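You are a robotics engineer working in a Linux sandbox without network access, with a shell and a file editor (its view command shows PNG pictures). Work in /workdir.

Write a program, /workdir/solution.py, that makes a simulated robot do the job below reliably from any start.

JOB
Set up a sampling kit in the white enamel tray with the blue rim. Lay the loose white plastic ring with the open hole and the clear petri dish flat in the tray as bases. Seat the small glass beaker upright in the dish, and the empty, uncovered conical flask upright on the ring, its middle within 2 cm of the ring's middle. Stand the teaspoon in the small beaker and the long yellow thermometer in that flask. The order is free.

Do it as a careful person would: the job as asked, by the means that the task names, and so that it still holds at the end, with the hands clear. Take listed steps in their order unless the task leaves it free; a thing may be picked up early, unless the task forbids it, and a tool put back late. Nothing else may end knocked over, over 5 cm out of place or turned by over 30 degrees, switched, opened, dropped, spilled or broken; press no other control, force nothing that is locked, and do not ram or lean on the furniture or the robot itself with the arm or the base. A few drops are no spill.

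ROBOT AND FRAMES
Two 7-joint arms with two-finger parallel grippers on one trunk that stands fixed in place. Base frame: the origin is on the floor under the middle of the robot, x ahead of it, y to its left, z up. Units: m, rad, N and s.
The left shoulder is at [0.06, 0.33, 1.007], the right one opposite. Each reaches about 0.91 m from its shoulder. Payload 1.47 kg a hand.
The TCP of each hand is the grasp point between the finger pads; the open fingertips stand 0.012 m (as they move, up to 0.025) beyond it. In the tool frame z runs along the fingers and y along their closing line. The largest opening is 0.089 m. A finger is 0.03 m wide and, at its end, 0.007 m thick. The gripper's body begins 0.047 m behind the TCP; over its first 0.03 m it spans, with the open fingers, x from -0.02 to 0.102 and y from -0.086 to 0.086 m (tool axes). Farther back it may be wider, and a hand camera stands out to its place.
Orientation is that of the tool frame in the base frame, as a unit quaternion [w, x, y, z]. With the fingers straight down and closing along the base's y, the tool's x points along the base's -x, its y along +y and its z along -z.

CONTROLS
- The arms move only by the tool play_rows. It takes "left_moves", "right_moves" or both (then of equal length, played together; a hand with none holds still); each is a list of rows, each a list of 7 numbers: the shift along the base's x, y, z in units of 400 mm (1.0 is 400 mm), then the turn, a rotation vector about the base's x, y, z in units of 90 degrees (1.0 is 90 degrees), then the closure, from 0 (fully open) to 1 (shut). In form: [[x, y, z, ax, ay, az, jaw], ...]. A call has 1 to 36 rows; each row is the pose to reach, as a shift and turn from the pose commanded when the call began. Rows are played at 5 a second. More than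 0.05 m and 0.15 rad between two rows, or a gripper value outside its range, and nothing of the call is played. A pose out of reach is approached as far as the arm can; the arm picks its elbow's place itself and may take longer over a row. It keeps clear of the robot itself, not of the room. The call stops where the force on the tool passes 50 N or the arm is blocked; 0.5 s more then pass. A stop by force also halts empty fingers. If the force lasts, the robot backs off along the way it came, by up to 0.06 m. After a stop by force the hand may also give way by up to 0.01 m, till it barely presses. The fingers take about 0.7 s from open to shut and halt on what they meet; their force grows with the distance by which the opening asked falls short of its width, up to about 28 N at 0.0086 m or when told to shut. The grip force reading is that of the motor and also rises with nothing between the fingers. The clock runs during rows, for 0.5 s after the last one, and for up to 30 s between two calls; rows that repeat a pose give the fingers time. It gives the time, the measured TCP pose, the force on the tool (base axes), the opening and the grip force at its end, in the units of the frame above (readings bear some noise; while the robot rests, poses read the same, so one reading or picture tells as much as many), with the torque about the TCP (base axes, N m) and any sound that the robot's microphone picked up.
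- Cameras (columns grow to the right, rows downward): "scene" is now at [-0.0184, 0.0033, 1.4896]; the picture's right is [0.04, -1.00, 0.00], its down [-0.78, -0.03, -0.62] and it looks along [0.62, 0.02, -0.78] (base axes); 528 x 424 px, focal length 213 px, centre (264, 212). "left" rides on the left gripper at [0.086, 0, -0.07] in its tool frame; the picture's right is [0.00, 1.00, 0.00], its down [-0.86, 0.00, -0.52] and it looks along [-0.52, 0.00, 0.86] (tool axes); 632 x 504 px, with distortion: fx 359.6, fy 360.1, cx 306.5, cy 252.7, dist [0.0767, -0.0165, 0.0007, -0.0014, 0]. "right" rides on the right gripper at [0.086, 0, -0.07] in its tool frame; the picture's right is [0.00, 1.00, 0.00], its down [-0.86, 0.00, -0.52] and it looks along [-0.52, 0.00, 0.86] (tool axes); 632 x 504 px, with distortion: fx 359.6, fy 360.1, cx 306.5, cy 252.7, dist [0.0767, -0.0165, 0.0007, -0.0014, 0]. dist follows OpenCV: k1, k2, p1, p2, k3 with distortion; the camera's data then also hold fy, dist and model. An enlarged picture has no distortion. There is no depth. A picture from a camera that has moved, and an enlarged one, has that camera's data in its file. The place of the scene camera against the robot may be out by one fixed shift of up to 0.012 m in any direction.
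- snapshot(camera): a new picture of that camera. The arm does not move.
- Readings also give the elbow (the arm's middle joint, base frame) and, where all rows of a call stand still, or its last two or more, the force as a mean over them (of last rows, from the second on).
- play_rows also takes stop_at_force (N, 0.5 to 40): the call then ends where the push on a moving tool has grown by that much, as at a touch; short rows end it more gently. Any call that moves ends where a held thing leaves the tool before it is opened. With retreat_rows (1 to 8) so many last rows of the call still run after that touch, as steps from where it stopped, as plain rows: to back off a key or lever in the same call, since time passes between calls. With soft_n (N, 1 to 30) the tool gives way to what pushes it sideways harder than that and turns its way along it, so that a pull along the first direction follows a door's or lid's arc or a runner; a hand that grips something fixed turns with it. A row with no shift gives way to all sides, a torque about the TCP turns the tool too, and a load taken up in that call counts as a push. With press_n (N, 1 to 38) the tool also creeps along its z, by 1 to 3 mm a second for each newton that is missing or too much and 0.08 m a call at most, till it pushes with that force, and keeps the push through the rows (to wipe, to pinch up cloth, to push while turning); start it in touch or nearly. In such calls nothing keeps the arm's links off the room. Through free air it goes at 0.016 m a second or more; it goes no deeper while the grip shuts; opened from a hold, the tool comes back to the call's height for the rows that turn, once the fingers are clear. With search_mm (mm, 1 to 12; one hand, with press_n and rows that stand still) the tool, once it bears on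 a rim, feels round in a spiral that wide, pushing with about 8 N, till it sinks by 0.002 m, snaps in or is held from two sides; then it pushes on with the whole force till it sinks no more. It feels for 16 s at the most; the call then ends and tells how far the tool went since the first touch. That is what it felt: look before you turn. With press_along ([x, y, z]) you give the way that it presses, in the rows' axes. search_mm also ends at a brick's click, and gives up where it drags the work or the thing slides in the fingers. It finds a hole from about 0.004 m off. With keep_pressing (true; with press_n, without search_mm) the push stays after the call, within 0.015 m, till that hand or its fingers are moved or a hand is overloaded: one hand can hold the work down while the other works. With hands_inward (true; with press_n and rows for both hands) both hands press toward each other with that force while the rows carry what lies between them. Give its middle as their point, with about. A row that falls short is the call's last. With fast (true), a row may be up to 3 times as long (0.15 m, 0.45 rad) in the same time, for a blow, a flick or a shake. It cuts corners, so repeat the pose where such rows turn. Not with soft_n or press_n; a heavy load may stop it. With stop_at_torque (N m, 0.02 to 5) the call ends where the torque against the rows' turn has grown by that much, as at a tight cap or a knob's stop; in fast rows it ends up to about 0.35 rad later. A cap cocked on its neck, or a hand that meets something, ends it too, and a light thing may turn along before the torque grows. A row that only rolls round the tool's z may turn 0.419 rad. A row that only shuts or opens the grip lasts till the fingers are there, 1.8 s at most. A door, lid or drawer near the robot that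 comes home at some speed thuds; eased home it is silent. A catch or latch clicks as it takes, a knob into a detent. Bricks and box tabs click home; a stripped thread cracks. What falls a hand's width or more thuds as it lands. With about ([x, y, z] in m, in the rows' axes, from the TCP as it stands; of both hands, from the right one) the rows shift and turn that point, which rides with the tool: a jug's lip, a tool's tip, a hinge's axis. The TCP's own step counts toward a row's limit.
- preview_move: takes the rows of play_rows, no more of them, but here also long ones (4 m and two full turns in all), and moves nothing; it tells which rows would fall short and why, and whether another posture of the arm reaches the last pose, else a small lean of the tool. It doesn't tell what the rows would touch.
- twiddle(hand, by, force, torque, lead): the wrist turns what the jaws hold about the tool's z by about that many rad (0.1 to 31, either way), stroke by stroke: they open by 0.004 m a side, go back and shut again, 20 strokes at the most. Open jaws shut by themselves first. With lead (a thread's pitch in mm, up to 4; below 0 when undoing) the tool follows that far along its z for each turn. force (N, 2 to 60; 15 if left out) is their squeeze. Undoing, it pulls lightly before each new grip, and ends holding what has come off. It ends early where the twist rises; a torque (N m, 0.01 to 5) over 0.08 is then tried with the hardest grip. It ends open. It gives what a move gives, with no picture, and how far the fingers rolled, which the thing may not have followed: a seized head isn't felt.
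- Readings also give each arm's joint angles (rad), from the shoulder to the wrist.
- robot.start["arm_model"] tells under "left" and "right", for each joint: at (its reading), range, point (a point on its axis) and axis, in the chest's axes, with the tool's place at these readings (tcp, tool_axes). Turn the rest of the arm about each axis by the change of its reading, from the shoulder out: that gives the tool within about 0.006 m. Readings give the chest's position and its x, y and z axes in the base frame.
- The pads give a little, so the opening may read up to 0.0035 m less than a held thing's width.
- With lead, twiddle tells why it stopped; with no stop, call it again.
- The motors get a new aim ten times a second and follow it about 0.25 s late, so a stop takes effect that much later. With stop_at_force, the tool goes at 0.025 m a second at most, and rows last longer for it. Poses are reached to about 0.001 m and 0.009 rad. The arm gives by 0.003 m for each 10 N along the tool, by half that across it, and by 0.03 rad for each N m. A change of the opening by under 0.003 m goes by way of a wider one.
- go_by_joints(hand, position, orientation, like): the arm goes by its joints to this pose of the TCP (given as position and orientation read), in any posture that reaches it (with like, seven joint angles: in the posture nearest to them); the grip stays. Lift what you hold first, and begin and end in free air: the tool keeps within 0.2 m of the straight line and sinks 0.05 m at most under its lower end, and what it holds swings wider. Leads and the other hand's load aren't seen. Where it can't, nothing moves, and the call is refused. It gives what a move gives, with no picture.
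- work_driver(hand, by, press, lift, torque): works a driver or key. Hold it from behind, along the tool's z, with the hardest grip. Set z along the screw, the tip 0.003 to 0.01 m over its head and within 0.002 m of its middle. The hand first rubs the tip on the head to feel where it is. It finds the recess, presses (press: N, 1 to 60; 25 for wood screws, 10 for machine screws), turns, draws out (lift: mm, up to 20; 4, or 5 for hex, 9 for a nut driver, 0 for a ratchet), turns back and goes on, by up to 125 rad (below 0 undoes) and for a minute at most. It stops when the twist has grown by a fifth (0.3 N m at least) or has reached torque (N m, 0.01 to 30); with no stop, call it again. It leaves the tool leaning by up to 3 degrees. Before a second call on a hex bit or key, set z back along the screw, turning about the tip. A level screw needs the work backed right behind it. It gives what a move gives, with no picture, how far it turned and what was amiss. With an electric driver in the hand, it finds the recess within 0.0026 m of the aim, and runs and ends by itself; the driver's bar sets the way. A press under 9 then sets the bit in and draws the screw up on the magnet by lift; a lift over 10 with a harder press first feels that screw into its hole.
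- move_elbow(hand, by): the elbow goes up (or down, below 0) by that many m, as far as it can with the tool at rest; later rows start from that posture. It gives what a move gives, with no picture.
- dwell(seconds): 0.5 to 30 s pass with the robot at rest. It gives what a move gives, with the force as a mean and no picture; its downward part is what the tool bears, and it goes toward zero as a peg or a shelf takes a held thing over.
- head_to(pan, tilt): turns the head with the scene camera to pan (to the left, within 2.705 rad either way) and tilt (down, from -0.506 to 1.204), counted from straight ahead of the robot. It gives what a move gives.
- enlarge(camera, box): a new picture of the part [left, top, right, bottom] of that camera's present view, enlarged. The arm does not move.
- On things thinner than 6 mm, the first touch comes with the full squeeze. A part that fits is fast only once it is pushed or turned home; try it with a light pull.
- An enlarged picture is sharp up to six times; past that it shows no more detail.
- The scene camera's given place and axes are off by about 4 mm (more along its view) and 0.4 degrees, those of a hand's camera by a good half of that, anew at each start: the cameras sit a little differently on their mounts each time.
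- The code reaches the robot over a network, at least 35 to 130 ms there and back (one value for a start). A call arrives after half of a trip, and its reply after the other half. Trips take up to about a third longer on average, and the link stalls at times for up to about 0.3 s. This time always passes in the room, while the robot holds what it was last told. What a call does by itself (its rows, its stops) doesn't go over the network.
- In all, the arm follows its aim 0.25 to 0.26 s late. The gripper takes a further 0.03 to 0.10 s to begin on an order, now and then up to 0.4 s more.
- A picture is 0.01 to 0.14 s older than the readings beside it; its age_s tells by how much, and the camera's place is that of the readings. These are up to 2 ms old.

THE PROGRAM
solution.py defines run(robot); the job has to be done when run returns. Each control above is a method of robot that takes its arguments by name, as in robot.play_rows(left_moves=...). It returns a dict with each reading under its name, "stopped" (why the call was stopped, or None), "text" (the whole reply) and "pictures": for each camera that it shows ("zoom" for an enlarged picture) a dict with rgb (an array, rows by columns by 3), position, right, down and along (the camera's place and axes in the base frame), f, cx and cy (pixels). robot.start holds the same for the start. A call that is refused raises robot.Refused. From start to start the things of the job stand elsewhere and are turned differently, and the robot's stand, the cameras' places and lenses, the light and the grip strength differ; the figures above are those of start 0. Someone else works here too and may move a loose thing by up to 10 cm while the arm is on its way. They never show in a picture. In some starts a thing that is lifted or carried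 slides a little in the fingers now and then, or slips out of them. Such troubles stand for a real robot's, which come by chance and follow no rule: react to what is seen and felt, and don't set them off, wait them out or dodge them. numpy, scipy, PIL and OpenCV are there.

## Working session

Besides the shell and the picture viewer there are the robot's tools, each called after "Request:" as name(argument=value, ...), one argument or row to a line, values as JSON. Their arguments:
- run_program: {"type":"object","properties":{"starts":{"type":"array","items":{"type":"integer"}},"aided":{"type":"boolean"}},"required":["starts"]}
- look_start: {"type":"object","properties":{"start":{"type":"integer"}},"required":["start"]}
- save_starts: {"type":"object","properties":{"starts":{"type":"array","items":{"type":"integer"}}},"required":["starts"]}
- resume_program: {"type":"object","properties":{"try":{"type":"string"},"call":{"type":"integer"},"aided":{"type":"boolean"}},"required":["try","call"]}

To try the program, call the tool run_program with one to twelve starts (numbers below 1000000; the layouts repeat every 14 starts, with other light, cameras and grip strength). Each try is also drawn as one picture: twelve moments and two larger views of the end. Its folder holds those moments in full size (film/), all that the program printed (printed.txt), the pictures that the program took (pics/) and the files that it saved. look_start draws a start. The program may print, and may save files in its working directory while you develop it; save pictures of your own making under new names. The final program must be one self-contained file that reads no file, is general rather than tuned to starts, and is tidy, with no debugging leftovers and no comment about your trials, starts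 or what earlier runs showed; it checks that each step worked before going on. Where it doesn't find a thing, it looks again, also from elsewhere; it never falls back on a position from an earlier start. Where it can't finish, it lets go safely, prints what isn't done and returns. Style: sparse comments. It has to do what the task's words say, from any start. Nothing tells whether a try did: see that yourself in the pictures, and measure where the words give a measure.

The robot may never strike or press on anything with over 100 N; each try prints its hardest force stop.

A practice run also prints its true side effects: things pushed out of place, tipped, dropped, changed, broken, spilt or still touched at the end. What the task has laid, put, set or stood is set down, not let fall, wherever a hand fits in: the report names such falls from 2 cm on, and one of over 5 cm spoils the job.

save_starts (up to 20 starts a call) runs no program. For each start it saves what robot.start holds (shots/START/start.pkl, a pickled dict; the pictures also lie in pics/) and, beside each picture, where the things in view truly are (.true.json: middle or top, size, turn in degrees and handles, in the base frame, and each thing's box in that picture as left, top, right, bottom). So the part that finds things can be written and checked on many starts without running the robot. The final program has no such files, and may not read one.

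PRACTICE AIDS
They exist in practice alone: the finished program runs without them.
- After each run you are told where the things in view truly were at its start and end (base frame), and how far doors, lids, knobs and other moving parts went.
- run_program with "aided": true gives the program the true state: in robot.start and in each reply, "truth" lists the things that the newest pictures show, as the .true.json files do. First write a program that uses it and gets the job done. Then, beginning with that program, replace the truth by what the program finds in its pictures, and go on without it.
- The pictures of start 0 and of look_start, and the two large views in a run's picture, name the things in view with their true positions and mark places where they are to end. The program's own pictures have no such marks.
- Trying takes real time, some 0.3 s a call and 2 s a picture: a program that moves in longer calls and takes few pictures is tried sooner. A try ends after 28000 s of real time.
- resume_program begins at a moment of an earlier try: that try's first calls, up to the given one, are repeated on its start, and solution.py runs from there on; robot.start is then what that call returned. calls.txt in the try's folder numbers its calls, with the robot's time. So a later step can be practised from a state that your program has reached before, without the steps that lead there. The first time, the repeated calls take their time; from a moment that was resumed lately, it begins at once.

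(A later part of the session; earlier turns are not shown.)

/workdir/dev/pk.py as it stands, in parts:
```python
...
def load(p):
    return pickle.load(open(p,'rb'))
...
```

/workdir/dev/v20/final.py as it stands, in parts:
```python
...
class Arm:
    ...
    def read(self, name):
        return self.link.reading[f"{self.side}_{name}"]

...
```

```bash
cd /workdir/runs; ls 025_start79 025_start79/film; ls 025_start79/pics | tail -12; for r in 79 81 82; do echo == $r; cat 025_start$r/printed.txt; grep -n -i "left the\|slip" 025_start$r/calls.txt | cut -c1-220; done; head -30 025_start79/calls.txt | cut -c1-160
```

```text
025_start79:
calls.txt
film
film.png
pics
printed.txt
solution.py

025_start79/film:
00_0s.png
01_28s.png
02_51s.png
03_77s.png
04_94s.png
05_123s.png
06_149s.png
07_191s.png
08_237s.png
09_302s.png
10_359s.png
11_443s.png
257_right.json
257_right.png
260_zoom.json
260_zoom.png
261_zoom.json
261_zoom.png
262_zoom.json
262_zoom.png
264_left.json
264_left.png
265_zoom.json
265_zoom.png
== 79
Looking again: a thing slipped out of the left hand
== 81
Looking again: a thing slipped out of the left hand
== 82
Looking again: the spoon has slipped out
1 7.2 s play_rows
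2 14.6 s play_rows
3 16.8 s play_rows
4 16.8 s snapshot
5 19.3 s play_rows
6 19.4 s snapshot
7 22.4 s play_rows
8 25.2 s play_rows
9 25.3 s snapshot
10 27.6 s play_rows
11 27.7 s snapshot
12 31.4 s play_rows
13 36.3 s head_to
14 36.3 s snapshot
15 36.4 s enlarge
16 36.6 s enlarge
17 50.6 s play_rows
18 50.7 s snapshot
19 51.7 s play_rows
20 55.1 s play_rows
21 55.2 s snapshot
22 56.9 s play_rows
23 57.7 s play_rows
24 59.3 s play_rows
25 60.8 s play_rows
26 65.1 s play_rows
27 65.2 s snapshot
28 65.2 s enlarge
29 66.9 s play_rows
30 69.5 s play_rows
```

View /workdir/runs/025_start79/film.png

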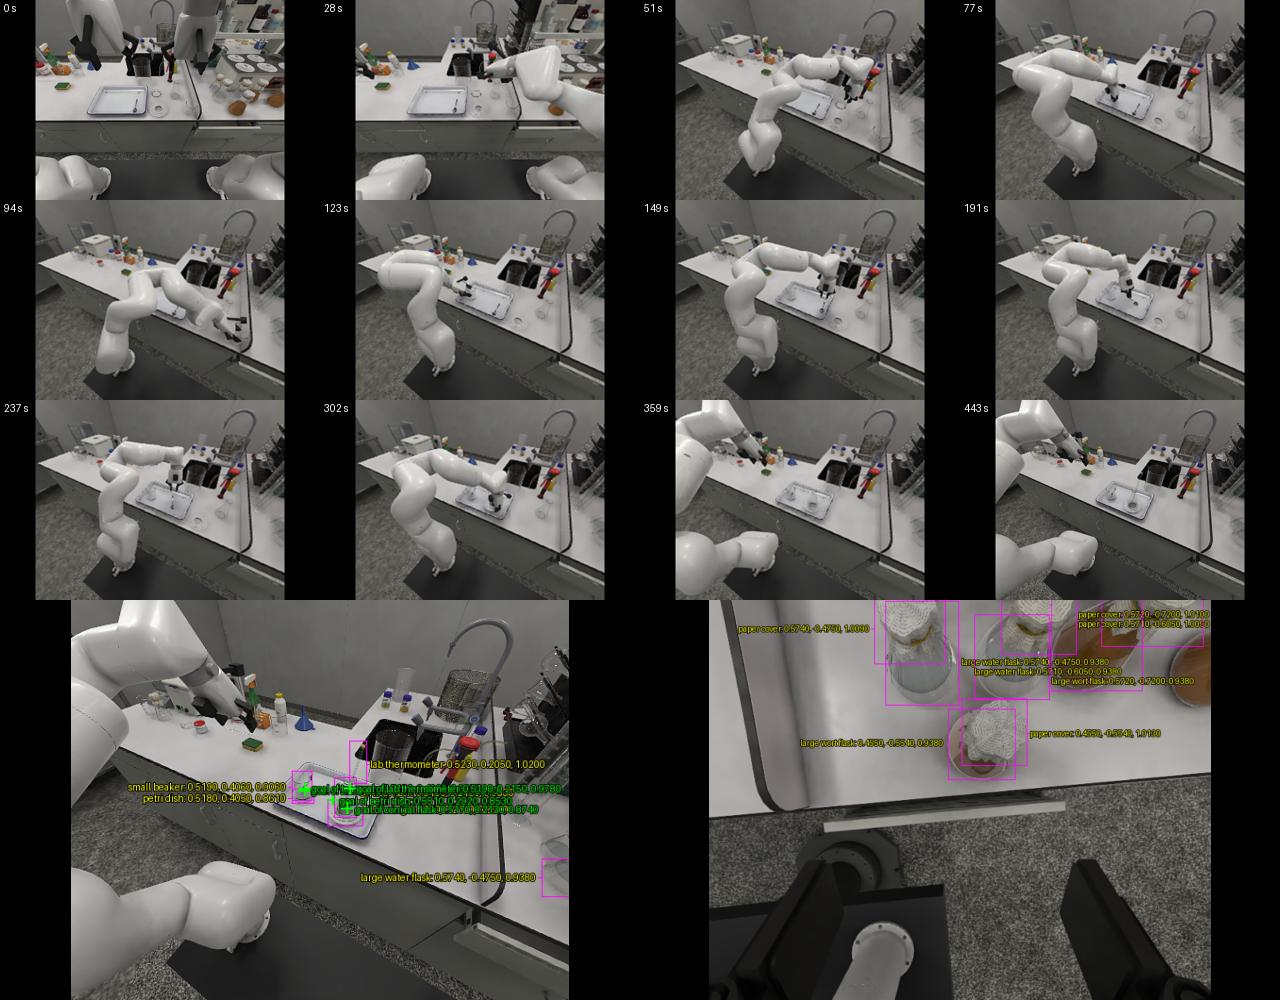

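```bash
cd /workdir/dev; cat > ends.py <<'E'
import glob,json,sys,cv2,numpy as np
ims=[]
for r in sorted(glob.glob('/workdir/runs/'+sys.argv[1]),key=lambda r:int(r.split('start')[1])):
    z=sorted(glob.glob(r+'/pics/*_zoom.png')); f=lambda p:json.load(open(p[:-3]+'json'))
    key=[k for k in f(z[0]) if k in('f','focal','focal_px','fx')][0]
    p=min(z[-5:][::-1],key=lambda p:round(f(p)[key])); im=cv2.imread(p); h,w=im.shape[:2]
    im=cv2.resize(im[:, int(w*.1):int(w*.9)],(480,480),interpolation=cv2.INTER_AREA); cv2.putText(im,r.split('start')[1],(6,26),0,0.9,(0,0,255),2); ims.append(im)
ims+=[np.zeros_like(ims[0])]*(-len(ims)%4)
cv2.imwrite('/workdir/pics/ends.png',np.vstack([np.hstack(ims[i:i+4]) for i in range(0,len(ims),4)]))
E
python ends.py '025*'
```

```text
(no output)
```

View /workdir/pics/ends.png

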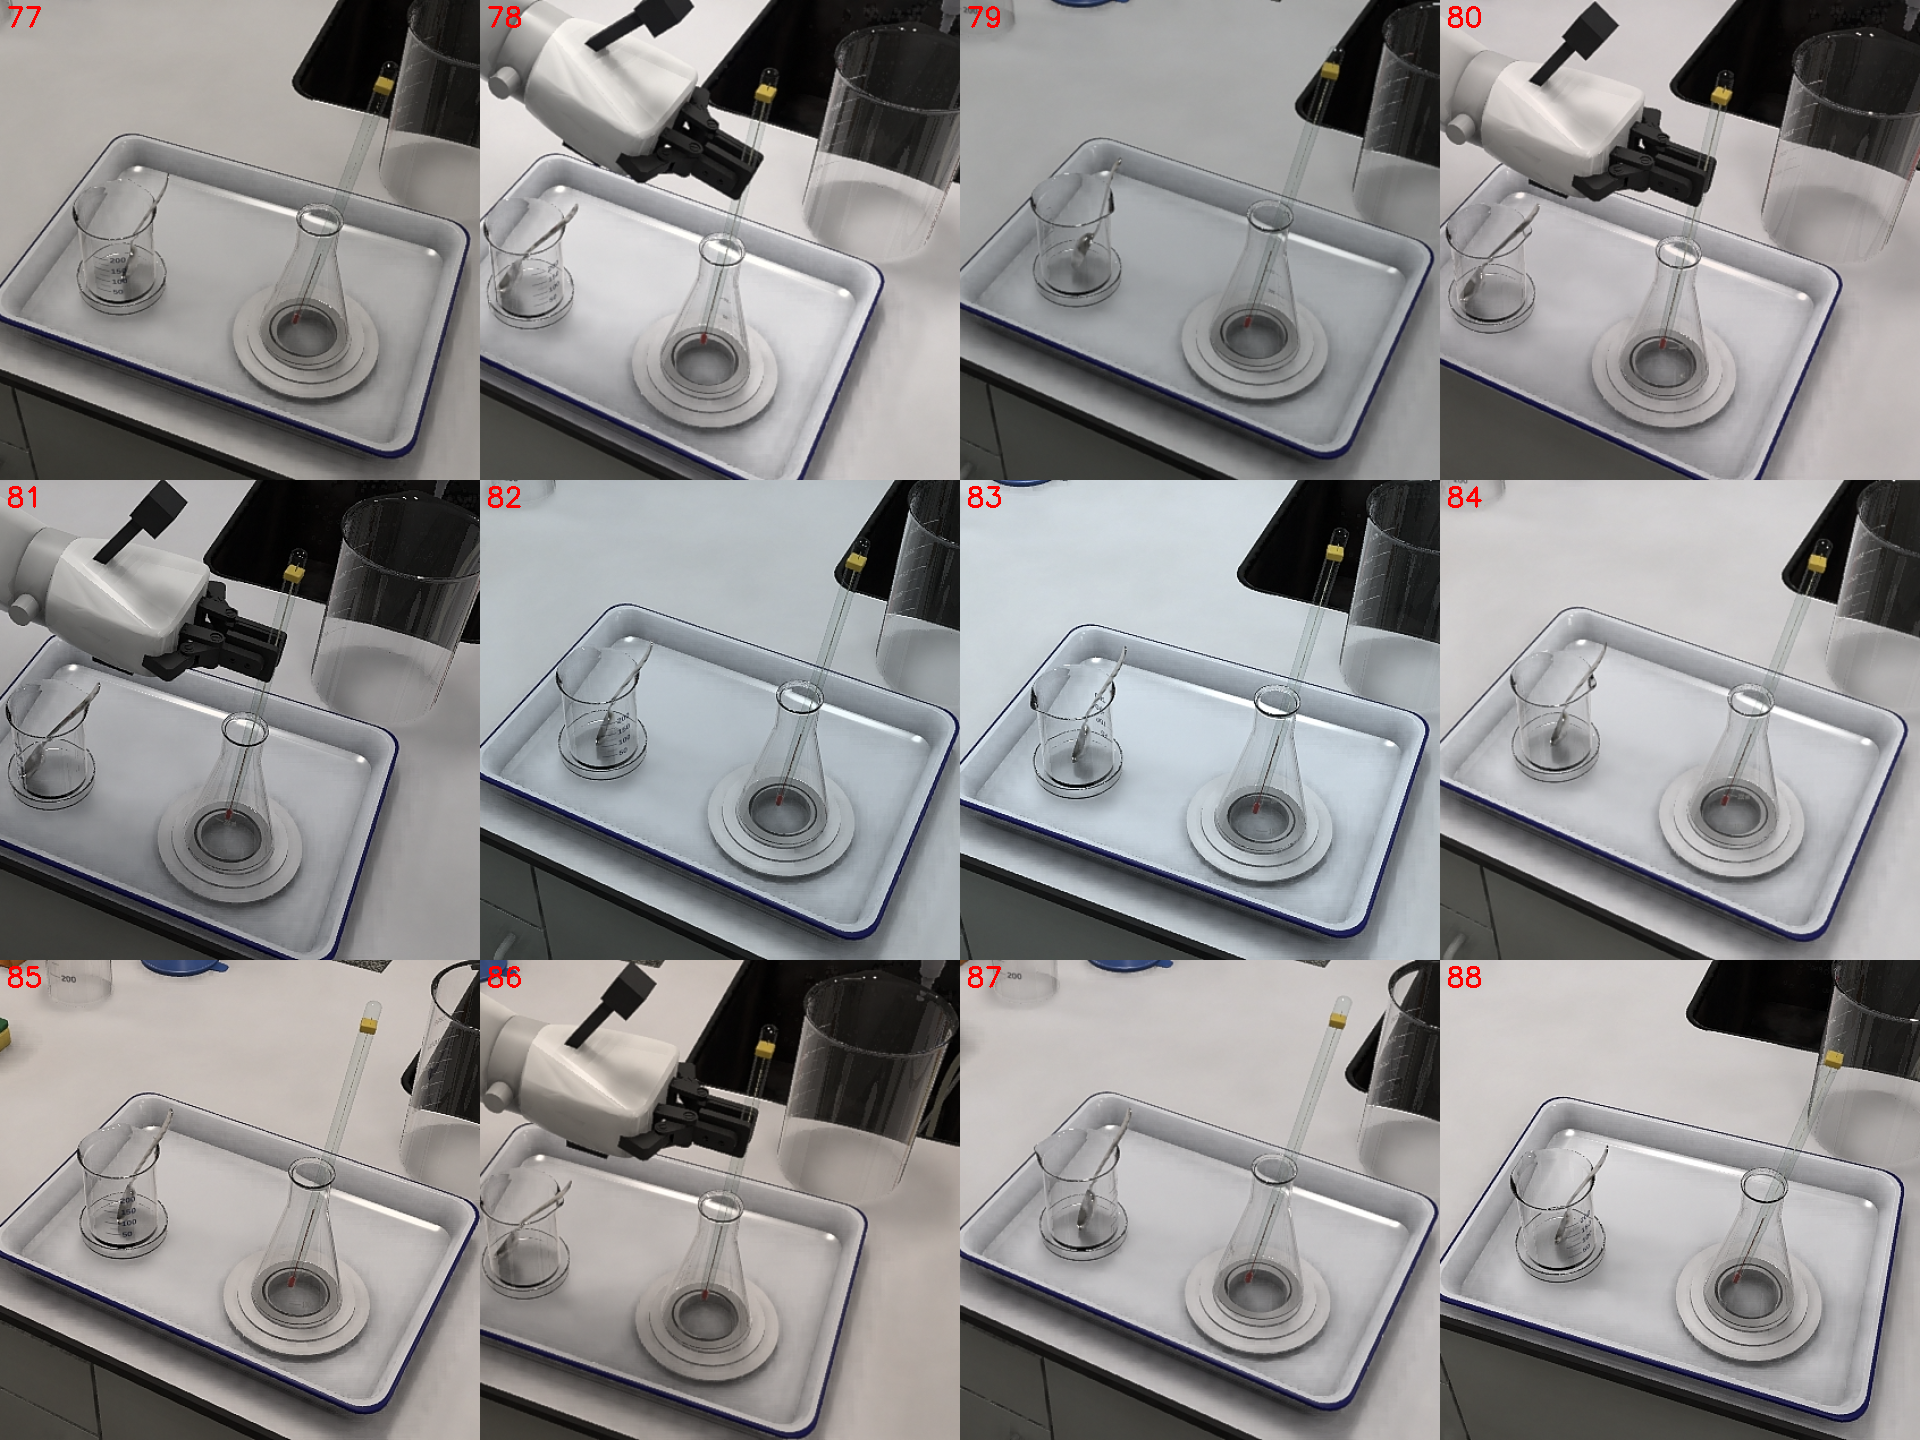

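View /workdir/runs/025_start81/film.png

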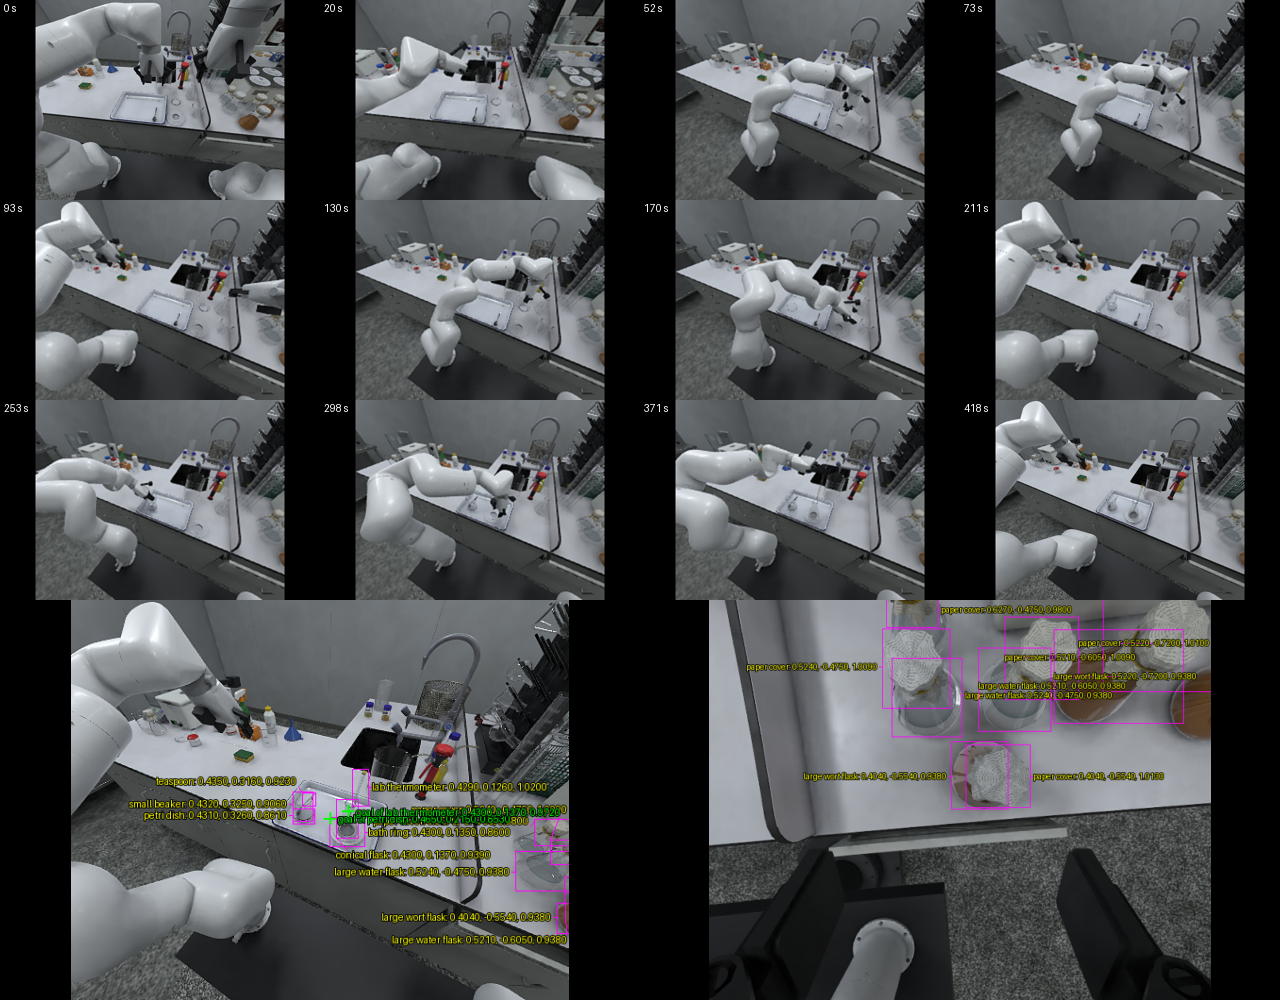

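Request:
run_program(
  starts=[89,90,1203,4517,20876,31339,150482,262147,408251,573904,777780,931126],
)

```text
start 89: the program ran to its end; ended at 367 s after 189 calls; force stops 0; side effects: none; picture: runs/026_start89/film.png
truly, at the start (base frame, m): bath ring middle [0.451, -0.06, 0.856], turned 180.0 degrees; enamel tray top [0.512, 0.215, 0.853], turned 180.0 degrees; petri dish middle [0.611, -0.06, 0.857], turned 180.0 degrees; small beaker middle [0.509, -0.218, 0.898], turned -56.0 degrees; conical flask middle [0.695, -0.178, 0.922], turned -102.0 degrees; teaspoon middle [0.459, 0.095, 0.861], turned 180.0 degrees; lab thermometer middle [0.601, 0.22, 0.859], turned -90.0 degrees; paper cover middle [0.574, -0.475, 1.009], turned -157.0 degrees; paper cover middle [0.454, -0.554, 1.013], turned -177.0 degrees
truly, at the end (base frame, m): bath ring middle [0.473, 0.135, 0.86], turned -119.0 degrees; enamel tray top [0.512, 0.215, 0.853], turned 180.0 degrees; petri dish middle [0.475, 0.326, 0.861], turned 109.0 degrees; small beaker middle [0.477, 0.327, 0.906], turned -44.0 degrees; conical flask middle [0.474, 0.136, 0.939], turned -14.0 degrees; teaspoon middle [0.479, 0.317, 0.923], turned 115.0 degrees; lab thermometer middle [0.475, 0.125, 1.02], turned -83.0 degrees; paper cover middle [0.454, -0.554, 1.013], turned -177.0 degrees; paper cover middle [0.574, -0.475, 1.009], turned -157.0 degrees; paper cover middle [0.571, -0.605, 1.009], turned -156.0 degrees; large wort flask middle [0.454, -0.554, 0.938], turned -177.0 degrees; paper cover middle [0.572, -0.72, 1.01], turned -177.0 degrees; large water flask middle [0.574, -0.475, 0.938], turned -157.0 degrees; large water flask middle [0.571, -0.605, 0.938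], turned -156.0 degrees; paper cover middle [0.677, -0.475, 0.98], turned -177.0 degrees; large wort flask middle [0.572, -0.72, 0.938], turned -177.0 degrees
truly, parts that move: eyewash dust cap turns from 0 (shut) to 110 (open) degrees: -0 at the start, -0 to -0 on the way, -0 at the end; eyewash lever turns from 0 (shut) to 16 (open) degrees: 0 at the start, 0 to 0 on the way, 0 at the end; tools drawer slides from 0 (shut) to 360 (open) mm: 0 at the start, 0 to 0 on the way, 0 at the end; first bench drawer slides from 0 (shut) to 360 (open) mm: 68 at the start, 68 to 68 on the way, 68 at the end

start 90: the program ran to its end; ended at 335 s after 187 calls; force stops 0; side effects: none; picture: runs/026_start90/film.png
truly, at the start (base frame, m): bath ring middle [0.44, 0.046, 0.856], turned 180.0 degrees; enamel tray top [0.501, 0.321, 0.853], turned 180.0 degrees; petri dish middle [0.672, 0.004, 0.857], turned -13.0 degrees; small beaker middle [0.443, -0.164, 0.898], turned 71.0 degrees; conical flask middle [0.64, -0.157, 0.922], turned -74.0 degrees; teaspoon middle [0.448, 0.201, 0.861], turned 180.0 degrees; lab thermometer middle [0.59, 0.326, 0.859], turned -90.0 degrees; enamel tray middle [0.501, 0.321, 0.868], turned 180.0 degrees
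truly, at the end (base frame, m): bath ring middle [0.466, 0.24, 0.86], turned -179.0 degrees; enamel tray top [0.501, 0.321, 0.853], turned 180.0 degrees; petri dish middle [0.465, 0.432, 0.861], turned -91.0 degrees; small beaker middle [0.466, 0.433, 0.906], turned 100.0 degrees; conical flask middle [0.467, 0.244, 0.939], turned 16.0 degrees; teaspoon middle [0.47, 0.424, 0.922], turned 136.0 degrees; lab thermometer middle [0.471, 0.234, 1.02], turned -70.0 degrees; paper cover middle [0.404, -0.504, 1.013], turned -177.0 degrees; paper cover middle [0.521, -0.555, 1.009], turned -156.0 degrees; paper cover middle [0.524, -0.425, 1.009], turned -157.0 degrees; paper cover middle [0.522, -0.67, 1.01], turned -177.0 degrees; large wort flask middle [0.404, -0.504, 0.938], turned -177.0 degrees; large water flask middle [0.521, -0.555, 0.938], turned -156.0 degrees; large water flask middle [0.524, -0.425, 0.938], turned -157.0 degrees; paper cover middle [0.627, -0.425, 0.98], turned -177.0 degrees; large wort flask middle [0.522, -0.67, 0.938], turned -177.0 degrees
truly, parts that move: eyewash dust cap turns from 0 (shut) to 110 (open) degrees: -0 at the start, -0 to -0 on the way, -0 at the end; eyewash lever turns from 0 (shut) to 16 (open) degrees: 0 at the start, 0 to 0 on the way, 0 at the end; soap pump slides from 0 (shut) to 13 (open) mm: -0 at the start, -0 to -0 on the way, -0 at the end; right tap knob turns from 0 (shut) to 120 (open) degrees: 0 at the start, 0 to 0 on the way, 0 at the end; tools drawer slides from 0 (shut) to 360 (open) mm: 0 at the start, 0 to 0 on the way, 0 at the end; first bench drawer slides from 0 (shut) to 360 (open) mm: 68 at the start, 68 to 68 on the way, 68 at the end

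start 1203: the program ran to its end; ended at 350 s after 189 calls; force stops 0; side effects: none; picture: runs/026_start1203/film.png
truly, at the start (base frame, m): bath ring middle [0.49, -0.035, 0.856], turned 180.0 degrees; enamel tray top [0.551, 0.24, 0.853], turned 180.0 degrees; petri dish middle [0.537, -0.187, 0.857], turned 78.0 degrees; small beaker middle [0.419, -0.217, 0.898], turned -51.0 degrees; conical flask middle [0.723, -0.173, 0.922], turned -166.0 degrees; teaspoon middle [0.498, 0.12, 0.861], turned 180.0 degrees; lab thermometer middle [0.64, 0.245, 0.859], turned -90.0 degrees; paper cover middle [0.574, -0.475, 1.009], turned -157.0 degrees; paper cover middle [0.454, -0.554, 1.013], turned -177.0 degrees
truly, at the end (base frame, m): bath ring middle [0.515, 0.16, 0.86], turned -144.0 degrees; enamel tray top [0.551, 0.24, 0.853], turned 180.0 degrees; petri dish middle [0.515, 0.351, 0.861], turned 20.0 degrees; small beaker middle [0.516, 0.353, 0.906], turned -36.0 degrees; conical flask middle [0.518, 0.16, 0.939], turned -66.0 degrees; teaspoon middle [0.519, 0.343, 0.923], turned 131.0 degrees; lab thermometer middle [0.52, 0.15, 1.02], turned -73.0 degrees; paper cover middle [0.454, -0.554, 1.013], turned -177.0 degrees; paper cover middle [0.574, -0.475, 1.009], turned -157.0 degrees; paper cover middle [0.571, -0.605, 1.009], turned -156.0 degrees; large wort flask middle [0.454, -0.554, 0.938], turned -177.0 degrees; paper cover middle [0.572, -0.72, 1.01], turned -177.0 degrees; large water flask middle [0.574, -0.475, 0.938], turned -157.0 degrees; large water flask middle [0.571, -0.605, 0.938], turned -156.0 degrees; paper cover middle [0.677, -0.475, 0.98], turned -177.0 degrees; large wort flask middle [0.572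, -0.72, 0.938], turned -177.0 degrees
truly, parts that move: eyewash dust cap turns from 0 (shut) to 110 (open) degrees: -0 at the start, -0 to -0 on the way, -0 at the end; eyewash lever turns from 0 (shut) to 16 (open) degrees: 0 at the start, 0 to 0 on the way, 0 at the end; first bench drawer slides from 0 (shut) to 360 (open) mm: 68 at the start, 68 to 68 on the way, 68 at the end; tools drawer slides from 0 (shut) to 360 (open) mm: 0 at the start, 0 to 0 on the way, 0 at the end; right tap knob turns from 0 (shut) to 120 (open) degrees: 0 at the start, 0 to 0 on the way, 0 at the end

start 4517: the program ran to its end; ended at 326 s after 184 calls; force stops 0; side effects: none; picture: runs/026_start4517/film.png
truly, at the start (base frame, m): bath ring middle [0.468, 0.003, 0.856], turned 0.0 degrees; enamel tray top [0.551, 0.292, 0.853], turned -180.0 degrees; petri dish middle [0.631, 0.021, 0.857], turned 104.0 degrees; small beaker middle [0.446, -0.217, 0.898], turned 65.0 degrees; conical flask middle [0.607, -0.13, 0.922], turned -5.0 degrees; teaspoon middle [0.498, 0.172, 0.861], turned -180.0 degrees; lab thermometer middle [0.64, 0.297, 0.859], turned -90.0 degrees
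truly, at the end (base frame, m): bath ring middle [0.516, 0.211, 0.86], turned -6.0 degrees; enamel tray top [0.551, 0.292, 0.853], turned -180.0 degrees; petri dish middle [0.518, 0.405, 0.861], turned 119.0 degrees; small beaker middle [0.519, 0.405, 0.906], turned 94.0 degrees; conical flask middle [0.519, 0.209, 0.939], turned 79.0 degrees; teaspoon middle [0.538, 0.391, 0.929], turned 129.0 degrees; lab thermometer middle [0.523, 0.198, 1.02], turned -68.0 degrees; paper cover middle [0.455, -0.554, 1.013], turned -177.0 degrees; paper cover middle [0.574, -0.475, 1.009], turned -157.0 degrees; paper cover middle [0.571, -0.605, 1.009], turned -155.0 degrees; large wort flask middle [0.455, -0.554, 0.938], turned -177.0 degrees; paper cover middle [0.572, -0.72, 1.01], turned -177.0 degrees; large water flask middle [0.574, -0.475, 0.938], turned -157.0 degrees; large water flask middle [0.571, -0.605, 0.938], turned -155.0 degrees; paper cover middle [0.677, -0.475, 0.98], turned -177.0 degrees; large wort flask middle [0.572, -0.72, 0.938], turned -177.0 degrees
truly, parts that move: eyewash dust cap turns from 0 (shut) to 110 (open) degrees: -0 at the start, -0 to -0 on the way, -0 at the end; eyewash lever turns from 0 (shut) to 16 (open) degrees: 0 at the start, 0 to 0 on the way, 0 at the end; right tap knob turns from 0 (shut) to 120 (open) degrees: 0 at the start, 0 to 0 on the way, 0 at the end; tools drawer slides from 0 (shut) to 360 (open) mm: 0 at the start, 0 to 0 on the way, 0 at the end; first bench drawer slides from 0 (shut) to 360 (open) mm: 68 at the start, 68 to 68 on the way, 68 at the end

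start 20876: the program ran to its end; ended at 338 s after 187 calls; force stops 0; side effects: none; picture: runs/026_start20876/film.png
truly, at the start (base frame, m): bath ring middle [0.44, -0.071, 0.856], turned 180.0 degrees; enamel tray top [0.501, 0.204, 0.853], turned 180.0 degrees; petri dish middle [0.583, -0.062, 0.857], turned -82.0 degrees; small beaker middle [0.535, -0.244, 0.898], turned 97.0 degrees; conical flask middle [0.653, -0.221, 0.922], turned 107.0 degrees; teaspoon middle [0.448, 0.084, 0.861], turned 180.0 degrees; lab thermometer middle [0.59, 0.209, 0.859], turned -90.0 degrees; enamel tray middle [0.501, 0.204, 0.868], turned 180.0 degrees
truly, at the end (base frame, m): bath ring middle [0.466, 0.123, 0.86], turned -162.0 degrees; enamel tray top [0.501, 0.204, 0.853], turned 180.0 degrees; petri dish middle [0.467, 0.312, 0.861], turned -80.0 degrees; small beaker middle [0.466, 0.313, 0.906], turned 97.0 degrees; conical flask middle [0.465, 0.129, 0.939], turned -148.0 degrees; teaspoon middle [0.47, 0.304, 0.923], turned 129.0 degrees; lab thermometer middle [0.465, 0.117, 1.02], turned -88.0 degrees; paper cover middle [0.404, -0.604, 1.013], turned -177.0 degrees; paper cover middle [0.524, -0.525, 1.009], turned -157.0 degrees; paper cover middle [0.521, -0.655, 1.009], turned -156.0 degrees; large wort flask middle [0.404, -0.604, 0.938], turned -177.0 degrees; large water flask middle [0.524, -0.525, 0.938], turned -157.0 degrees; paper cover middle [0.627, -0.525, 0.98], turned -177.0 degrees; paper cover middle [0.522, -0.77, 1.01], turned -177.0 degrees; large water flask middle [0.521, -0.655, 0.938], turned -156.0 degrees; small water flask middle [0.627, -0.525, 0.921], turned -177.0 degrees
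truly, parts that move: eyewash dust cap turns from 0 (shut) to 110 (open) degrees: -0 at the start, -0 to -0 on the way, -0 at the end; eyewash lever turns from 0 (shut) to 16 (open) degrees: 0 at the start, 0 to 0 on the way, 0 at the end; soap pump slides from 0 (shut) to 13 (open) mm: -0 at the start, -0 to -0 on the way, -0 at the end; tools drawer slides from 0 (shut) to 360 (open) mm: 0 at the start, 0 to 0 on the way, 0 at the end; first bench drawer slides from 0 (shut) to 360 (open) mm: 68 at the start, 68 to 68 on the way, 68 at the end; right tap knob turns from 0 (shut) to 120 (open) degrees: 0 at the start, 0 to 0 on the way, 0 at the end

start 31339: the program ran to its end; ended at 356 s after 180 calls; force stops 0; side effects: none; picture: runs/026_start31339/film.png
truly, at the start (base frame, m): bath ring middle [0.44, -0.061, 0.856], turned 180.0 degrees; enamel tray top [0.501, 0.214, 0.853], turned 180.0 degrees; petri dish middle [0.6, -0.061, 0.857], turned 180.0 degrees; small beaker middle [0.525, -0.214, 0.898], turned 178.0 degrees; conical flask middle [0.643, -0.235, 0.922], turned 83.0 degrees; teaspoon middle [0.448, 0.094, 0.861], turned 180.0 degrees; lab thermometer middle [0.59, 0.219, 0.859], turned -90.0 degrees; eyewash dust cap middle [0.757, -0.155, 1.102], turned to -0.0 degrees (shut 0.0, open 110.0); enamel tray middle [0.501, 0.214, 0.868], turned 180.0 degrees; paper cover middle [0.524, -0.525, 1.009], turned -157.0 degrees
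truly, at the end (base frame, m): bath ring middle [0.466, 0.134, 0.86], turned -165.0 degrees; enamel tray top [0.501, 0.214, 0.853], turned 180.0 degrees; petri dish middle [0.467, 0.324, 0.861], turned -180.0 degrees; small beaker middle [0.468, 0.326, 0.906], turned -168.0 degrees; conical flask middle [0.467, 0.135, 0.939], turned -173.0 degrees; teaspoon middle [0.474, 0.305, 0.929], turned 94.0 degrees; lab thermometer middle [0.467, 0.124, 1.02], turned -96.0 degrees; paper cover middle [0.404, -0.604, 1.013], turned -177.0 degrees; paper cover middle [0.524, -0.525, 1.009], turned -157.0 degrees; paper cover middle [0.521, -0.655, 1.009], turned -156.0 degrees; large wort flask middle [0.404, -0.604, 0.938], turned -177.0 degrees; large water flask middle [0.524, -0.525, 0.938], turned -157.0 degrees; paper cover middle [0.627, -0.525, 0.98], turned -177.0 degrees; paper cover middle [0.522, -0.77, 1.01], turned -177.0 degrees; large water flask middle [0.521, -0.655, 0.938], turned -156.0 degrees; small water flask middle [0.627, -0.525, 0.921], turned -177.0 degrees
truly, parts that move: eyewash dust cap turns from 0 (shut) to 110 (open) degrees: -0 at the start, -0 to -0 on the way, -0 at the end; eyewash lever turns from 0 (shut) to 16 (open) degrees: 0 at the start, 0 to 0 on the way, 0 at the end; soap pump slides from 0 (shut) to 13 (open) mm: -0 at the start, -0 to -0 on the way, -0 at the end; tools drawer slides from 0 (shut) to 360 (open) mm: 0 at the start, 0 to 0 on the way, 0 at the end; first bench drawer slides from 0 (shut) to 360 (open) mm: 68 at the start, 68 to 68 on the way, 68 at the end; right tap knob turns from 0 (shut) to 120 (open) degrees: 0 at the start, 0 to 0 on the way, 0 at the end

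start 150482: the program ran to its end; ended at 394 s after 205 calls; force stops 0; side effects: none; picture: runs/026_start150482/film.png
truly, at the start (base frame, m): bath ring middle [0.426, -0.01, 0.856], turned -180.0 degrees; enamel tray top [0.487, 0.265, 0.853], turned -180.0 degrees; petri dish middle [0.577, -0.035, 0.857], turned 84.0 degrees; small beaker middle [0.455, -0.164, 0.898], turned 100.0 degrees; conical flask middle [0.66, -0.165, 0.922], turned 162.0 degrees; teaspoon middle [0.434, 0.145, 0.861], turned -180.0 degrees; lab thermometer middle [0.576, 0.27, 0.859], turned -90.0 degrees; enamel tray middle [0.487, 0.265, 0.868], turned -180.0 degrees
truly, at the end (base frame, m): bath ring middle [0.452, 0.186, 0.86], turned -180.0 degrees; enamel tray top [0.487, 0.265, 0.853], turned -180.0 degrees; petri dish middle [0.454, 0.376, 0.861], turned 54.0 degrees; small beaker middle [0.454, 0.377, 0.906], turned 115.0 degrees; conical flask middle [0.451, 0.189, 0.939], turned -63.0 degrees; teaspoon middle [0.466, 0.357, 0.929], turned 116.0 degrees; lab thermometer middle [0.451, 0.178, 1.02], turned -97.0 degrees; paper cover middle [0.455, -0.504, 1.013], turned -177.0 degrees; paper cover middle [0.571, -0.555, 1.009], turned -155.0 degrees; paper cover middle [0.574, -0.425, 1.009], turned -157.0 degrees; large wort flask middle [0.455, -0.504, 0.938], turned -177.0 degrees; paper cover middle [0.572, -0.67, 1.01], turned -177.0 degrees; large water flask middle [0.571, -0.555, 0.938], turned -155.0 degrees; large water flask middle [0.574, -0.425, 0.938], turned -157.0 degrees; paper cover middle [0.677, -0.425, 0.98], turned -177.0 degrees; large wort flask middle [0.572, -0.67, 0.938], turned -177.0 degrees
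truly, parts that move: eyewash dust cap turns from 0 (shut) to 110 (open) degrees: -0 at the start, -0 to -0 on the way, -0 at the end; eyewash lever turns from 0 (shut) to 16 (open) degrees: 0 at the start, 0 to 0 on the way, 0 at the end; soap pump slides from 0 (shut) to 13 (open) mm: -0 at the start, -0 to -0 on the way, -0 at the end; tools drawer slides from 0 (shut) to 360 (open) mm: 0 at the start, 0 to 0 on the way, 0 at the end; first bench drawer slides from 0 (shut) to 360 (open) mm: 68 at the start, 68 to 68 on the way, 68 at the end
Looking again: the spoon has slipped out

start 262147: the program ran to its end; ended at 338 s after 187 calls; force stops 0; side effects: none; picture: runs/026_start262147/film.png
truly, at the start (base frame, m): bath ring middle [0.404, -0.06, 0.856], turned 180.0 degrees; enamel tray top [0.465, 0.215, 0.853], turned 180.0 degrees; petri dish middle [0.564, -0.06, 0.857], turned 180.0 degrees; small beaker middle [0.458, -0.206, 0.898], turned 131.0 degrees; conical flask middle [0.634, -0.186, 0.922], turned 169.0 degrees; teaspoon middle [0.412, 0.095, 0.861], turned 180.0 degrees; lab thermometer middle [0.554, 0.22, 0.859], turned -90.0 degrees; enamel tray middle [0.465, 0.215, 0.868], turned 180.0 degrees
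truly, at the end (base frame, m): bath ring middle [0.43, 0.136, 0.86], turned -163.0 degrees; enamel tray top [0.465, 0.215, 0.853], turned 180.0 degrees; petri dish middle [0.429, 0.325, 0.861], turned -134.0 degrees; small beaker middle [0.429, 0.326, 0.906], turned 131.0 degrees; conical flask middle [0.432, 0.138, 0.939], turned -86.0 degrees; teaspoon middle [0.434, 0.304, 0.929], turned 120.0 degrees; lab thermometer middle [0.433, 0.127, 1.02], turned -84.0 degrees; paper cover middle [0.404, -0.554, 1.013], turned -177.0 degrees; paper cover middle [0.524, -0.475, 1.009], turned -157.0 degrees; paper cover middle [0.521, -0.605, 1.009], turned -156.0 degrees; large wort flask middle [0.404, -0.554, 0.938], turned -177.0 degrees; paper cover middle [0.522, -0.72, 1.01], turned -177.0 degrees; large water flask middle [0.524, -0.475, 0.938], turned -157.0 degrees; paper cover middle [0.627, -0.475, 0.98], turned -177.0 degrees; large water flask middle [0.521, -0.605, 0.938], turned -156.0 degrees; large wort flask middle [0.522, -0.72, 0.938], turned -177.0 degrees
truly, parts that move: eyewash dust cap turns from 0 (shut) to 110 (open) degrees: -0 at the start, -0 to -0 on the way, -0 at the end; eyewash lever turns from 0 (shut) to 16 (open) degrees: 0 at the start, 0 to 0 on the way, 0 at the end; tools drawer slides from 0 (shut) to 360 (open) mm: 0 at the start, 0 to 0 on the way, 0 at the end; first bench drawer slides from 0 (shut) to 360 (open) mm: 68 at the start, 68 to 68 on the way, 68 at the end; right tap knob turns from 0 (shut) to 120 (open) degrees: 0 at the start, 0 to 0 on the way, 0 at the end

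start 408251: the program ran to its end; ended at 353 s after 193 calls; force stops 0; side effects: none; picture: runs/026_start408251/film.png
truly, at the start (base frame, m): bath ring middle [0.404, -0.06, 0.856], turned 180.0 degrees; enamel tray top [0.465, 0.215, 0.853], turned 180.0 degrees; petri dish middle [0.564, -0.06, 0.857], turned 180.0 degrees; small beaker middle [0.458, -0.206, 0.898], turned 131.0 degrees; conical flask middle [0.634, -0.186, 0.922], turned 169.0 degrees; teaspoon middle [0.412, 0.095, 0.861], turned 180.0 degrees; lab thermometer middle [0.554, 0.22, 0.859], turned -90.0 degrees; enamel tray middle [0.465, 0.215, 0.868], turned 180.0 degrees; paper cover middle [0.524, -0.475, 1.009], turned -157.0 degrees; paper cover middle [0.404, -0.554, 1.013], turned -177.0 degrees; large beaker middle [0.714, 0.063, 0.95], turned -168.0 degrees; eyewash dust cap middle [0.757, -0.105, 1.102], turned to -0.0 degrees (shut 0.0, open 110.0)
truly, at the end (base frame, m): bath ring middle [0.429, 0.135, 0.86], turned -165.0 degrees; enamel tray top [0.465, 0.215, 0.853], turned 180.0 degrees; petri dish middle [0.428, 0.327, 0.861], turned -132.0 degrees; small beaker middle [0.429, 0.328, 0.906], turned 131.0 degrees; conical flask middle [0.429, 0.136, 0.939], turned -163.0 degrees; teaspoon middle [0.436, 0.307, 0.929], turned 111.0 degrees; lab thermometer middle [0.429, 0.126, 1.02], turned -88.0 degrees; paper cover middle [0.404, -0.554, 1.013], turned -177.0 degrees; paper cover middle [0.524, -0.475, 1.009], turned -157.0 degrees; paper cover middle [0.521, -0.605, 1.009], turned -156.0 degrees; large wort flask middle [0.404, -0.554, 0.938], turned -177.0 degrees; paper cover middle [0.522, -0.72, 1.01], turned -177.0 degrees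; large water flask middle [0.524, -0.475, 0.938], turned -157.0 degrees; paper cover middle [0.627, -0.475, 0.98], turned -177.0 degrees; large water flask middle [0.521, -0.605, 0.938], turned -156.0 degrees; large wort flask middle [0.522, -0.72, 0.938], turned -177.0 degrees
truly, parts that move: eyewash dust cap turns from 0 (shut) to 110 (open) degrees: -0 at the start, -0 to -0 on the way, -0 at the end; eyewash lever turns from 0 (shut) to 16 (open) degrees: 0 at the start, 0 to 0 on the way, 0 at the end; tools drawer slides from 0 (shut) to 360 (open) mm: 0 at the start, 0 to 0 on the way, 0 at the end; first bench drawer slides from 0 (shut) to 360 (open) mm: 68 at the start, 68 to 68 on the way, 68 at the end; right tap knob turns from 0 (shut) to 120 (open) degrees: 0 at the start, 0 to 0 on the way, 0 at the end; gooseneck tap knob turns from 0 (shut) to 120 (open) degrees: 0 at the start, 0 to 0 on the way, 0 at the end

start 573904: the program ran to its end; ended at 471 s after 245 calls; force stops 0; side effects: none; picture: runs/026_start573904/film.png
truly, at the start (base frame, m): bath ring middle [0.44, -0.071, 0.856], turned 180.0 degrees; enamel tray top [0.501, 0.204, 0.853], turned 180.0 degrees; petri dish middle [0.583, -0.062, 0.857], turned -82.0 degrees; small beaker middle [0.535, -0.244, 0.898], turned 97.0 degrees; conical flask middle [0.653, -0.221, 0.922], turned 107.0 degrees; teaspoon middle [0.448, 0.084, 0.861], turned 180.0 degrees; lab thermometer middle [0.59, 0.209, 0.859], turned -90.0 degrees
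truly, at the end (base frame, m): bath ring middle [0.465, 0.124, 0.86], turned -165.0 degrees; enamel tray top [0.501, 0.204, 0.853], turned 180.0 degrees; petri dish middle [0.467, 0.314, 0.861], turned -80.0 degrees; small beaker middle [0.467, 0.314, 0.906], turned 100.0 degrees; conical flask middle [0.466, 0.125, 0.939], turned -140.0 degrees; teaspoon middle [0.474, 0.292, 0.929], turned 104.0 degrees; lab thermometer middle [0.468, 0.113, 1.02], turned -75.0 degrees; paper cover middle [0.404, -0.604, 1.013], turned -177.0 degrees; paper cover middle [0.524, -0.525, 1.009], turned -157.0 degrees; paper cover middle [0.521, -0.655, 1.009], turned -156.0 degrees; large wort flask middle [0.404, -0.604, 0.938], turned -177.0 degrees; large water flask middle [0.524, -0.525, 0.938], turned -157.0 degrees; paper cover middle [0.627, -0.525, 0.98], turned -177.0 degrees; paper cover middle [0.522, -0.77, 1.01], turned -177.0 degrees; large water flask middle [0.521, -0.655, 0.938], turned -156.0 degrees; small water flask middle [0.627, -0.525, 0.921], turned -177.0 degrees
truly, parts that move: eyewash dust cap turns from 0 (shut) to 110 (open) degrees: -0 at the start, -0 to -0 on the way, -0 at the end; eyewash lever turns from 0 (shut) to 16 (open) degrees: 0 at the start, 0 to 0 on the way, 0 at the end; tools drawer slides from 0 (shut) to 360 (open) mm: 0 at the start, 0 to 0 on the way, 0 at the end; right tap knob turns from 0 (shut) to 120 (open) degrees: 0 at the start, 0 to 0 on the way, 0 at the end
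Looking again: the spoon has rolled onto its edge
Looking again: the spoon has slipped out

start 777780: the program ran to its end; ended at 351 s after 183 calls; force stops 0; side effects: none; picture: runs/026_start777780/film.png
truly, at the start (base frame, m): bath ring middle [0.426, -0.01, 0.856], turned 180.0 degrees; enamel tray top [0.487, 0.265, 0.853], turned 180.0 degrees; petri dish middle [0.577, -0.035, 0.857], turned 84.0 degrees; small beaker middle [0.455, -0.164, 0.898], turned 100.0 degrees; conical flask middle [0.66, -0.165, 0.922], turned 162.0 degrees; teaspoon middle [0.434, 0.145, 0.861], turned 180.0 degrees; lab thermometer middle [0.576, 0.27, 0.859], turned -90.0 degrees; paper cover middle [0.574, -0.425, 1.009], turned -157.0 degrees; paper cover middle [0.454, -0.504, 1.013], turned -177.0 degrees
truly, at the end (base frame, m): bath ring middle [0.45, 0.182, 0.86], turned -180.0 degrees; enamel tray top [0.487, 0.265, 0.853], turned 180.0 degrees; petri dish middle [0.452, 0.374, 0.861], turned 55.0 degrees; small beaker middle [0.452, 0.375, 0.906], turned 115.0 degrees; conical flask middle [0.453, 0.183, 0.939], turned -48.0 degrees; teaspoon middle [0.463, 0.356, 0.929], turned 104.0 degrees; lab thermometer middle [0.452, 0.172, 1.02], turned -98.0 degrees; paper cover middle [0.454, -0.504, 1.013], turned -177.0 degrees; paper cover middle [0.571, -0.555, 1.009], turned -156.0 degrees; paper cover middle [0.574, -0.425, 1.009], turned -157.0 degrees; large wort flask middle [0.454, -0.504, 0.938], turned -177.0 degrees; paper cover middle [0.572, -0.67, 1.01], turned -177.0 degrees; large water flask middle [0.571, -0.555, 0.938], turned -156.0 degrees; large water flask middle [0.574, -0.425, 0.938], turned -157.0 degrees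; paper cover middle [0.677, -0.425, 0.98], turned -177.0 degrees; large wort flask middle [0.572, -0.67, 0.938], turned -177.0 degrees
truly, parts that move: eyewash dust cap turns from 0 (shut) to 110 (open) degrees: -0 at the start, -0 to -0 on the way, -0 at the end; eyewash lever turns from 0 (shut) to 16 (open) degrees: 0 at the start, 0 to 0 on the way, 0 at the end; tools drawer slides from 0 (shut) to 360 (open) mm: 0 at the start, 0 to 0 on the way, 0 at the end; first bench drawer slides from 0 (shut) to 360 (open) mm: 68 at the start, 68 to 68 on the way, 68 at the end

start 931126: the program ran to its end; ended at 350 s after 182 calls; force stops 0; side effects: none; picture: runs/026_start931126/film.png
truly, at the start (base frame, m): bath ring middle [0.44, -0.015, 0.856], turned 180.0 degrees; enamel tray top [0.501, 0.26, 0.853], turned 180.0 degrees; petri dish middle [0.575, -0.007, 0.857], turned -166.0 degrees; small beaker middle [0.444, -0.201, 0.898], turned 83.0 degrees; conical flask middle [0.688, -0.168, 0.922], turned -115.0 degrees; teaspoon middle [0.448, 0.14, 0.861], turned 180.0 degrees; lab thermometer middle [0.59, 0.265, 0.859], turned -90.0 degrees
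truly, at the end (base frame, m): bath ring middle [0.464, 0.179, 0.86], turned -180.0 degrees; enamel tray top [0.501, 0.26, 0.853], turned 180.0 degrees; petri dish middle [0.466, 0.37, 0.861], turned -165.0 degrees; small beaker middle [0.467, 0.372, 0.906], turned 98.0 degrees; conical flask middle [0.462, 0.181, 0.939], turned -129.0 degrees; teaspoon middle [0.479, 0.354, 0.928], turned 124.0 degrees; lab thermometer middle [0.462, 0.17, 1.02], turned -89.0 degrees; paper cover middle [0.404, -0.604, 1.013], turned -177.0 degrees; paper cover middle [0.524, -0.525, 1.009], turned -157.0 degrees; paper cover middle [0.521, -0.655, 1.009], turned -156.0 degrees; large wort flask middle [0.404, -0.604, 0.938], turned -177.0 degrees; large water flask middle [0.524, -0.525, 0.938], turned -157.0 degrees; paper cover middle [0.627, -0.525, 0.98], turned -177.0 degrees; paper cover middle [0.522, -0.77, 1.01], turned -177.0 degrees; large water flask middle [0.521, -0.655, 0.938], turned -156.0 degrees; small water flask middle [0.627, -0.525, 0.921], turned -177.0 degrees
truly, parts that move: eyewash dust cap turns from 0 (shut) to 110 (open) degrees: -0 at the start, -0 to -0 on the way, -0 at the end; eyewash lever turns from 0 (shut) to 16 (open) degrees: 0 at the start, 0 to 0 on the way, 0 at the end; soap pump slides from 0 (shut) to 13 (open) mm: -0 at the start, -0 to -0 on the way, -0 at the end; right tap knob turns from 0 (shut) to 120 (open) degrees: 0 at the start, 0 to 0 on the way, 0 at the end; tools drawer slides from 0 (shut) to 360 (open) mm: 0 at the start, 0 to 0 on the way, 0 at the end; first bench drawer slides from 0 (shut) to 360 (open) mm: 68 at the start, 68 to 68 on the way, 68 at the end; gooseneck tap knob turns from 0 (shut) to 120 (open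) degrees: 0 at the start, 0 to 0 on the way, 0 at the end
```

```bash
cd /workdir; md5sum solution.py dev/final.py; python -c "import ast;ast.parse(open('solution.py').read());print('parses')"; grep -nE "open\(|truth|pickle|imwrite|\.save\(" solution.py; cd dev; python ends.py '026*'; ls -la /workdir/pics/ends.png
```

```text
ca49e8796ce834dc1452cff4a3616cc3  solution.py
ca49e8796ce834dc1452cff4a3616cc3  dev/final.py
parses
-rw-r--r-- 1 agent agent 3659523 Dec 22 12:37 /workdir/pics/ends.png
```

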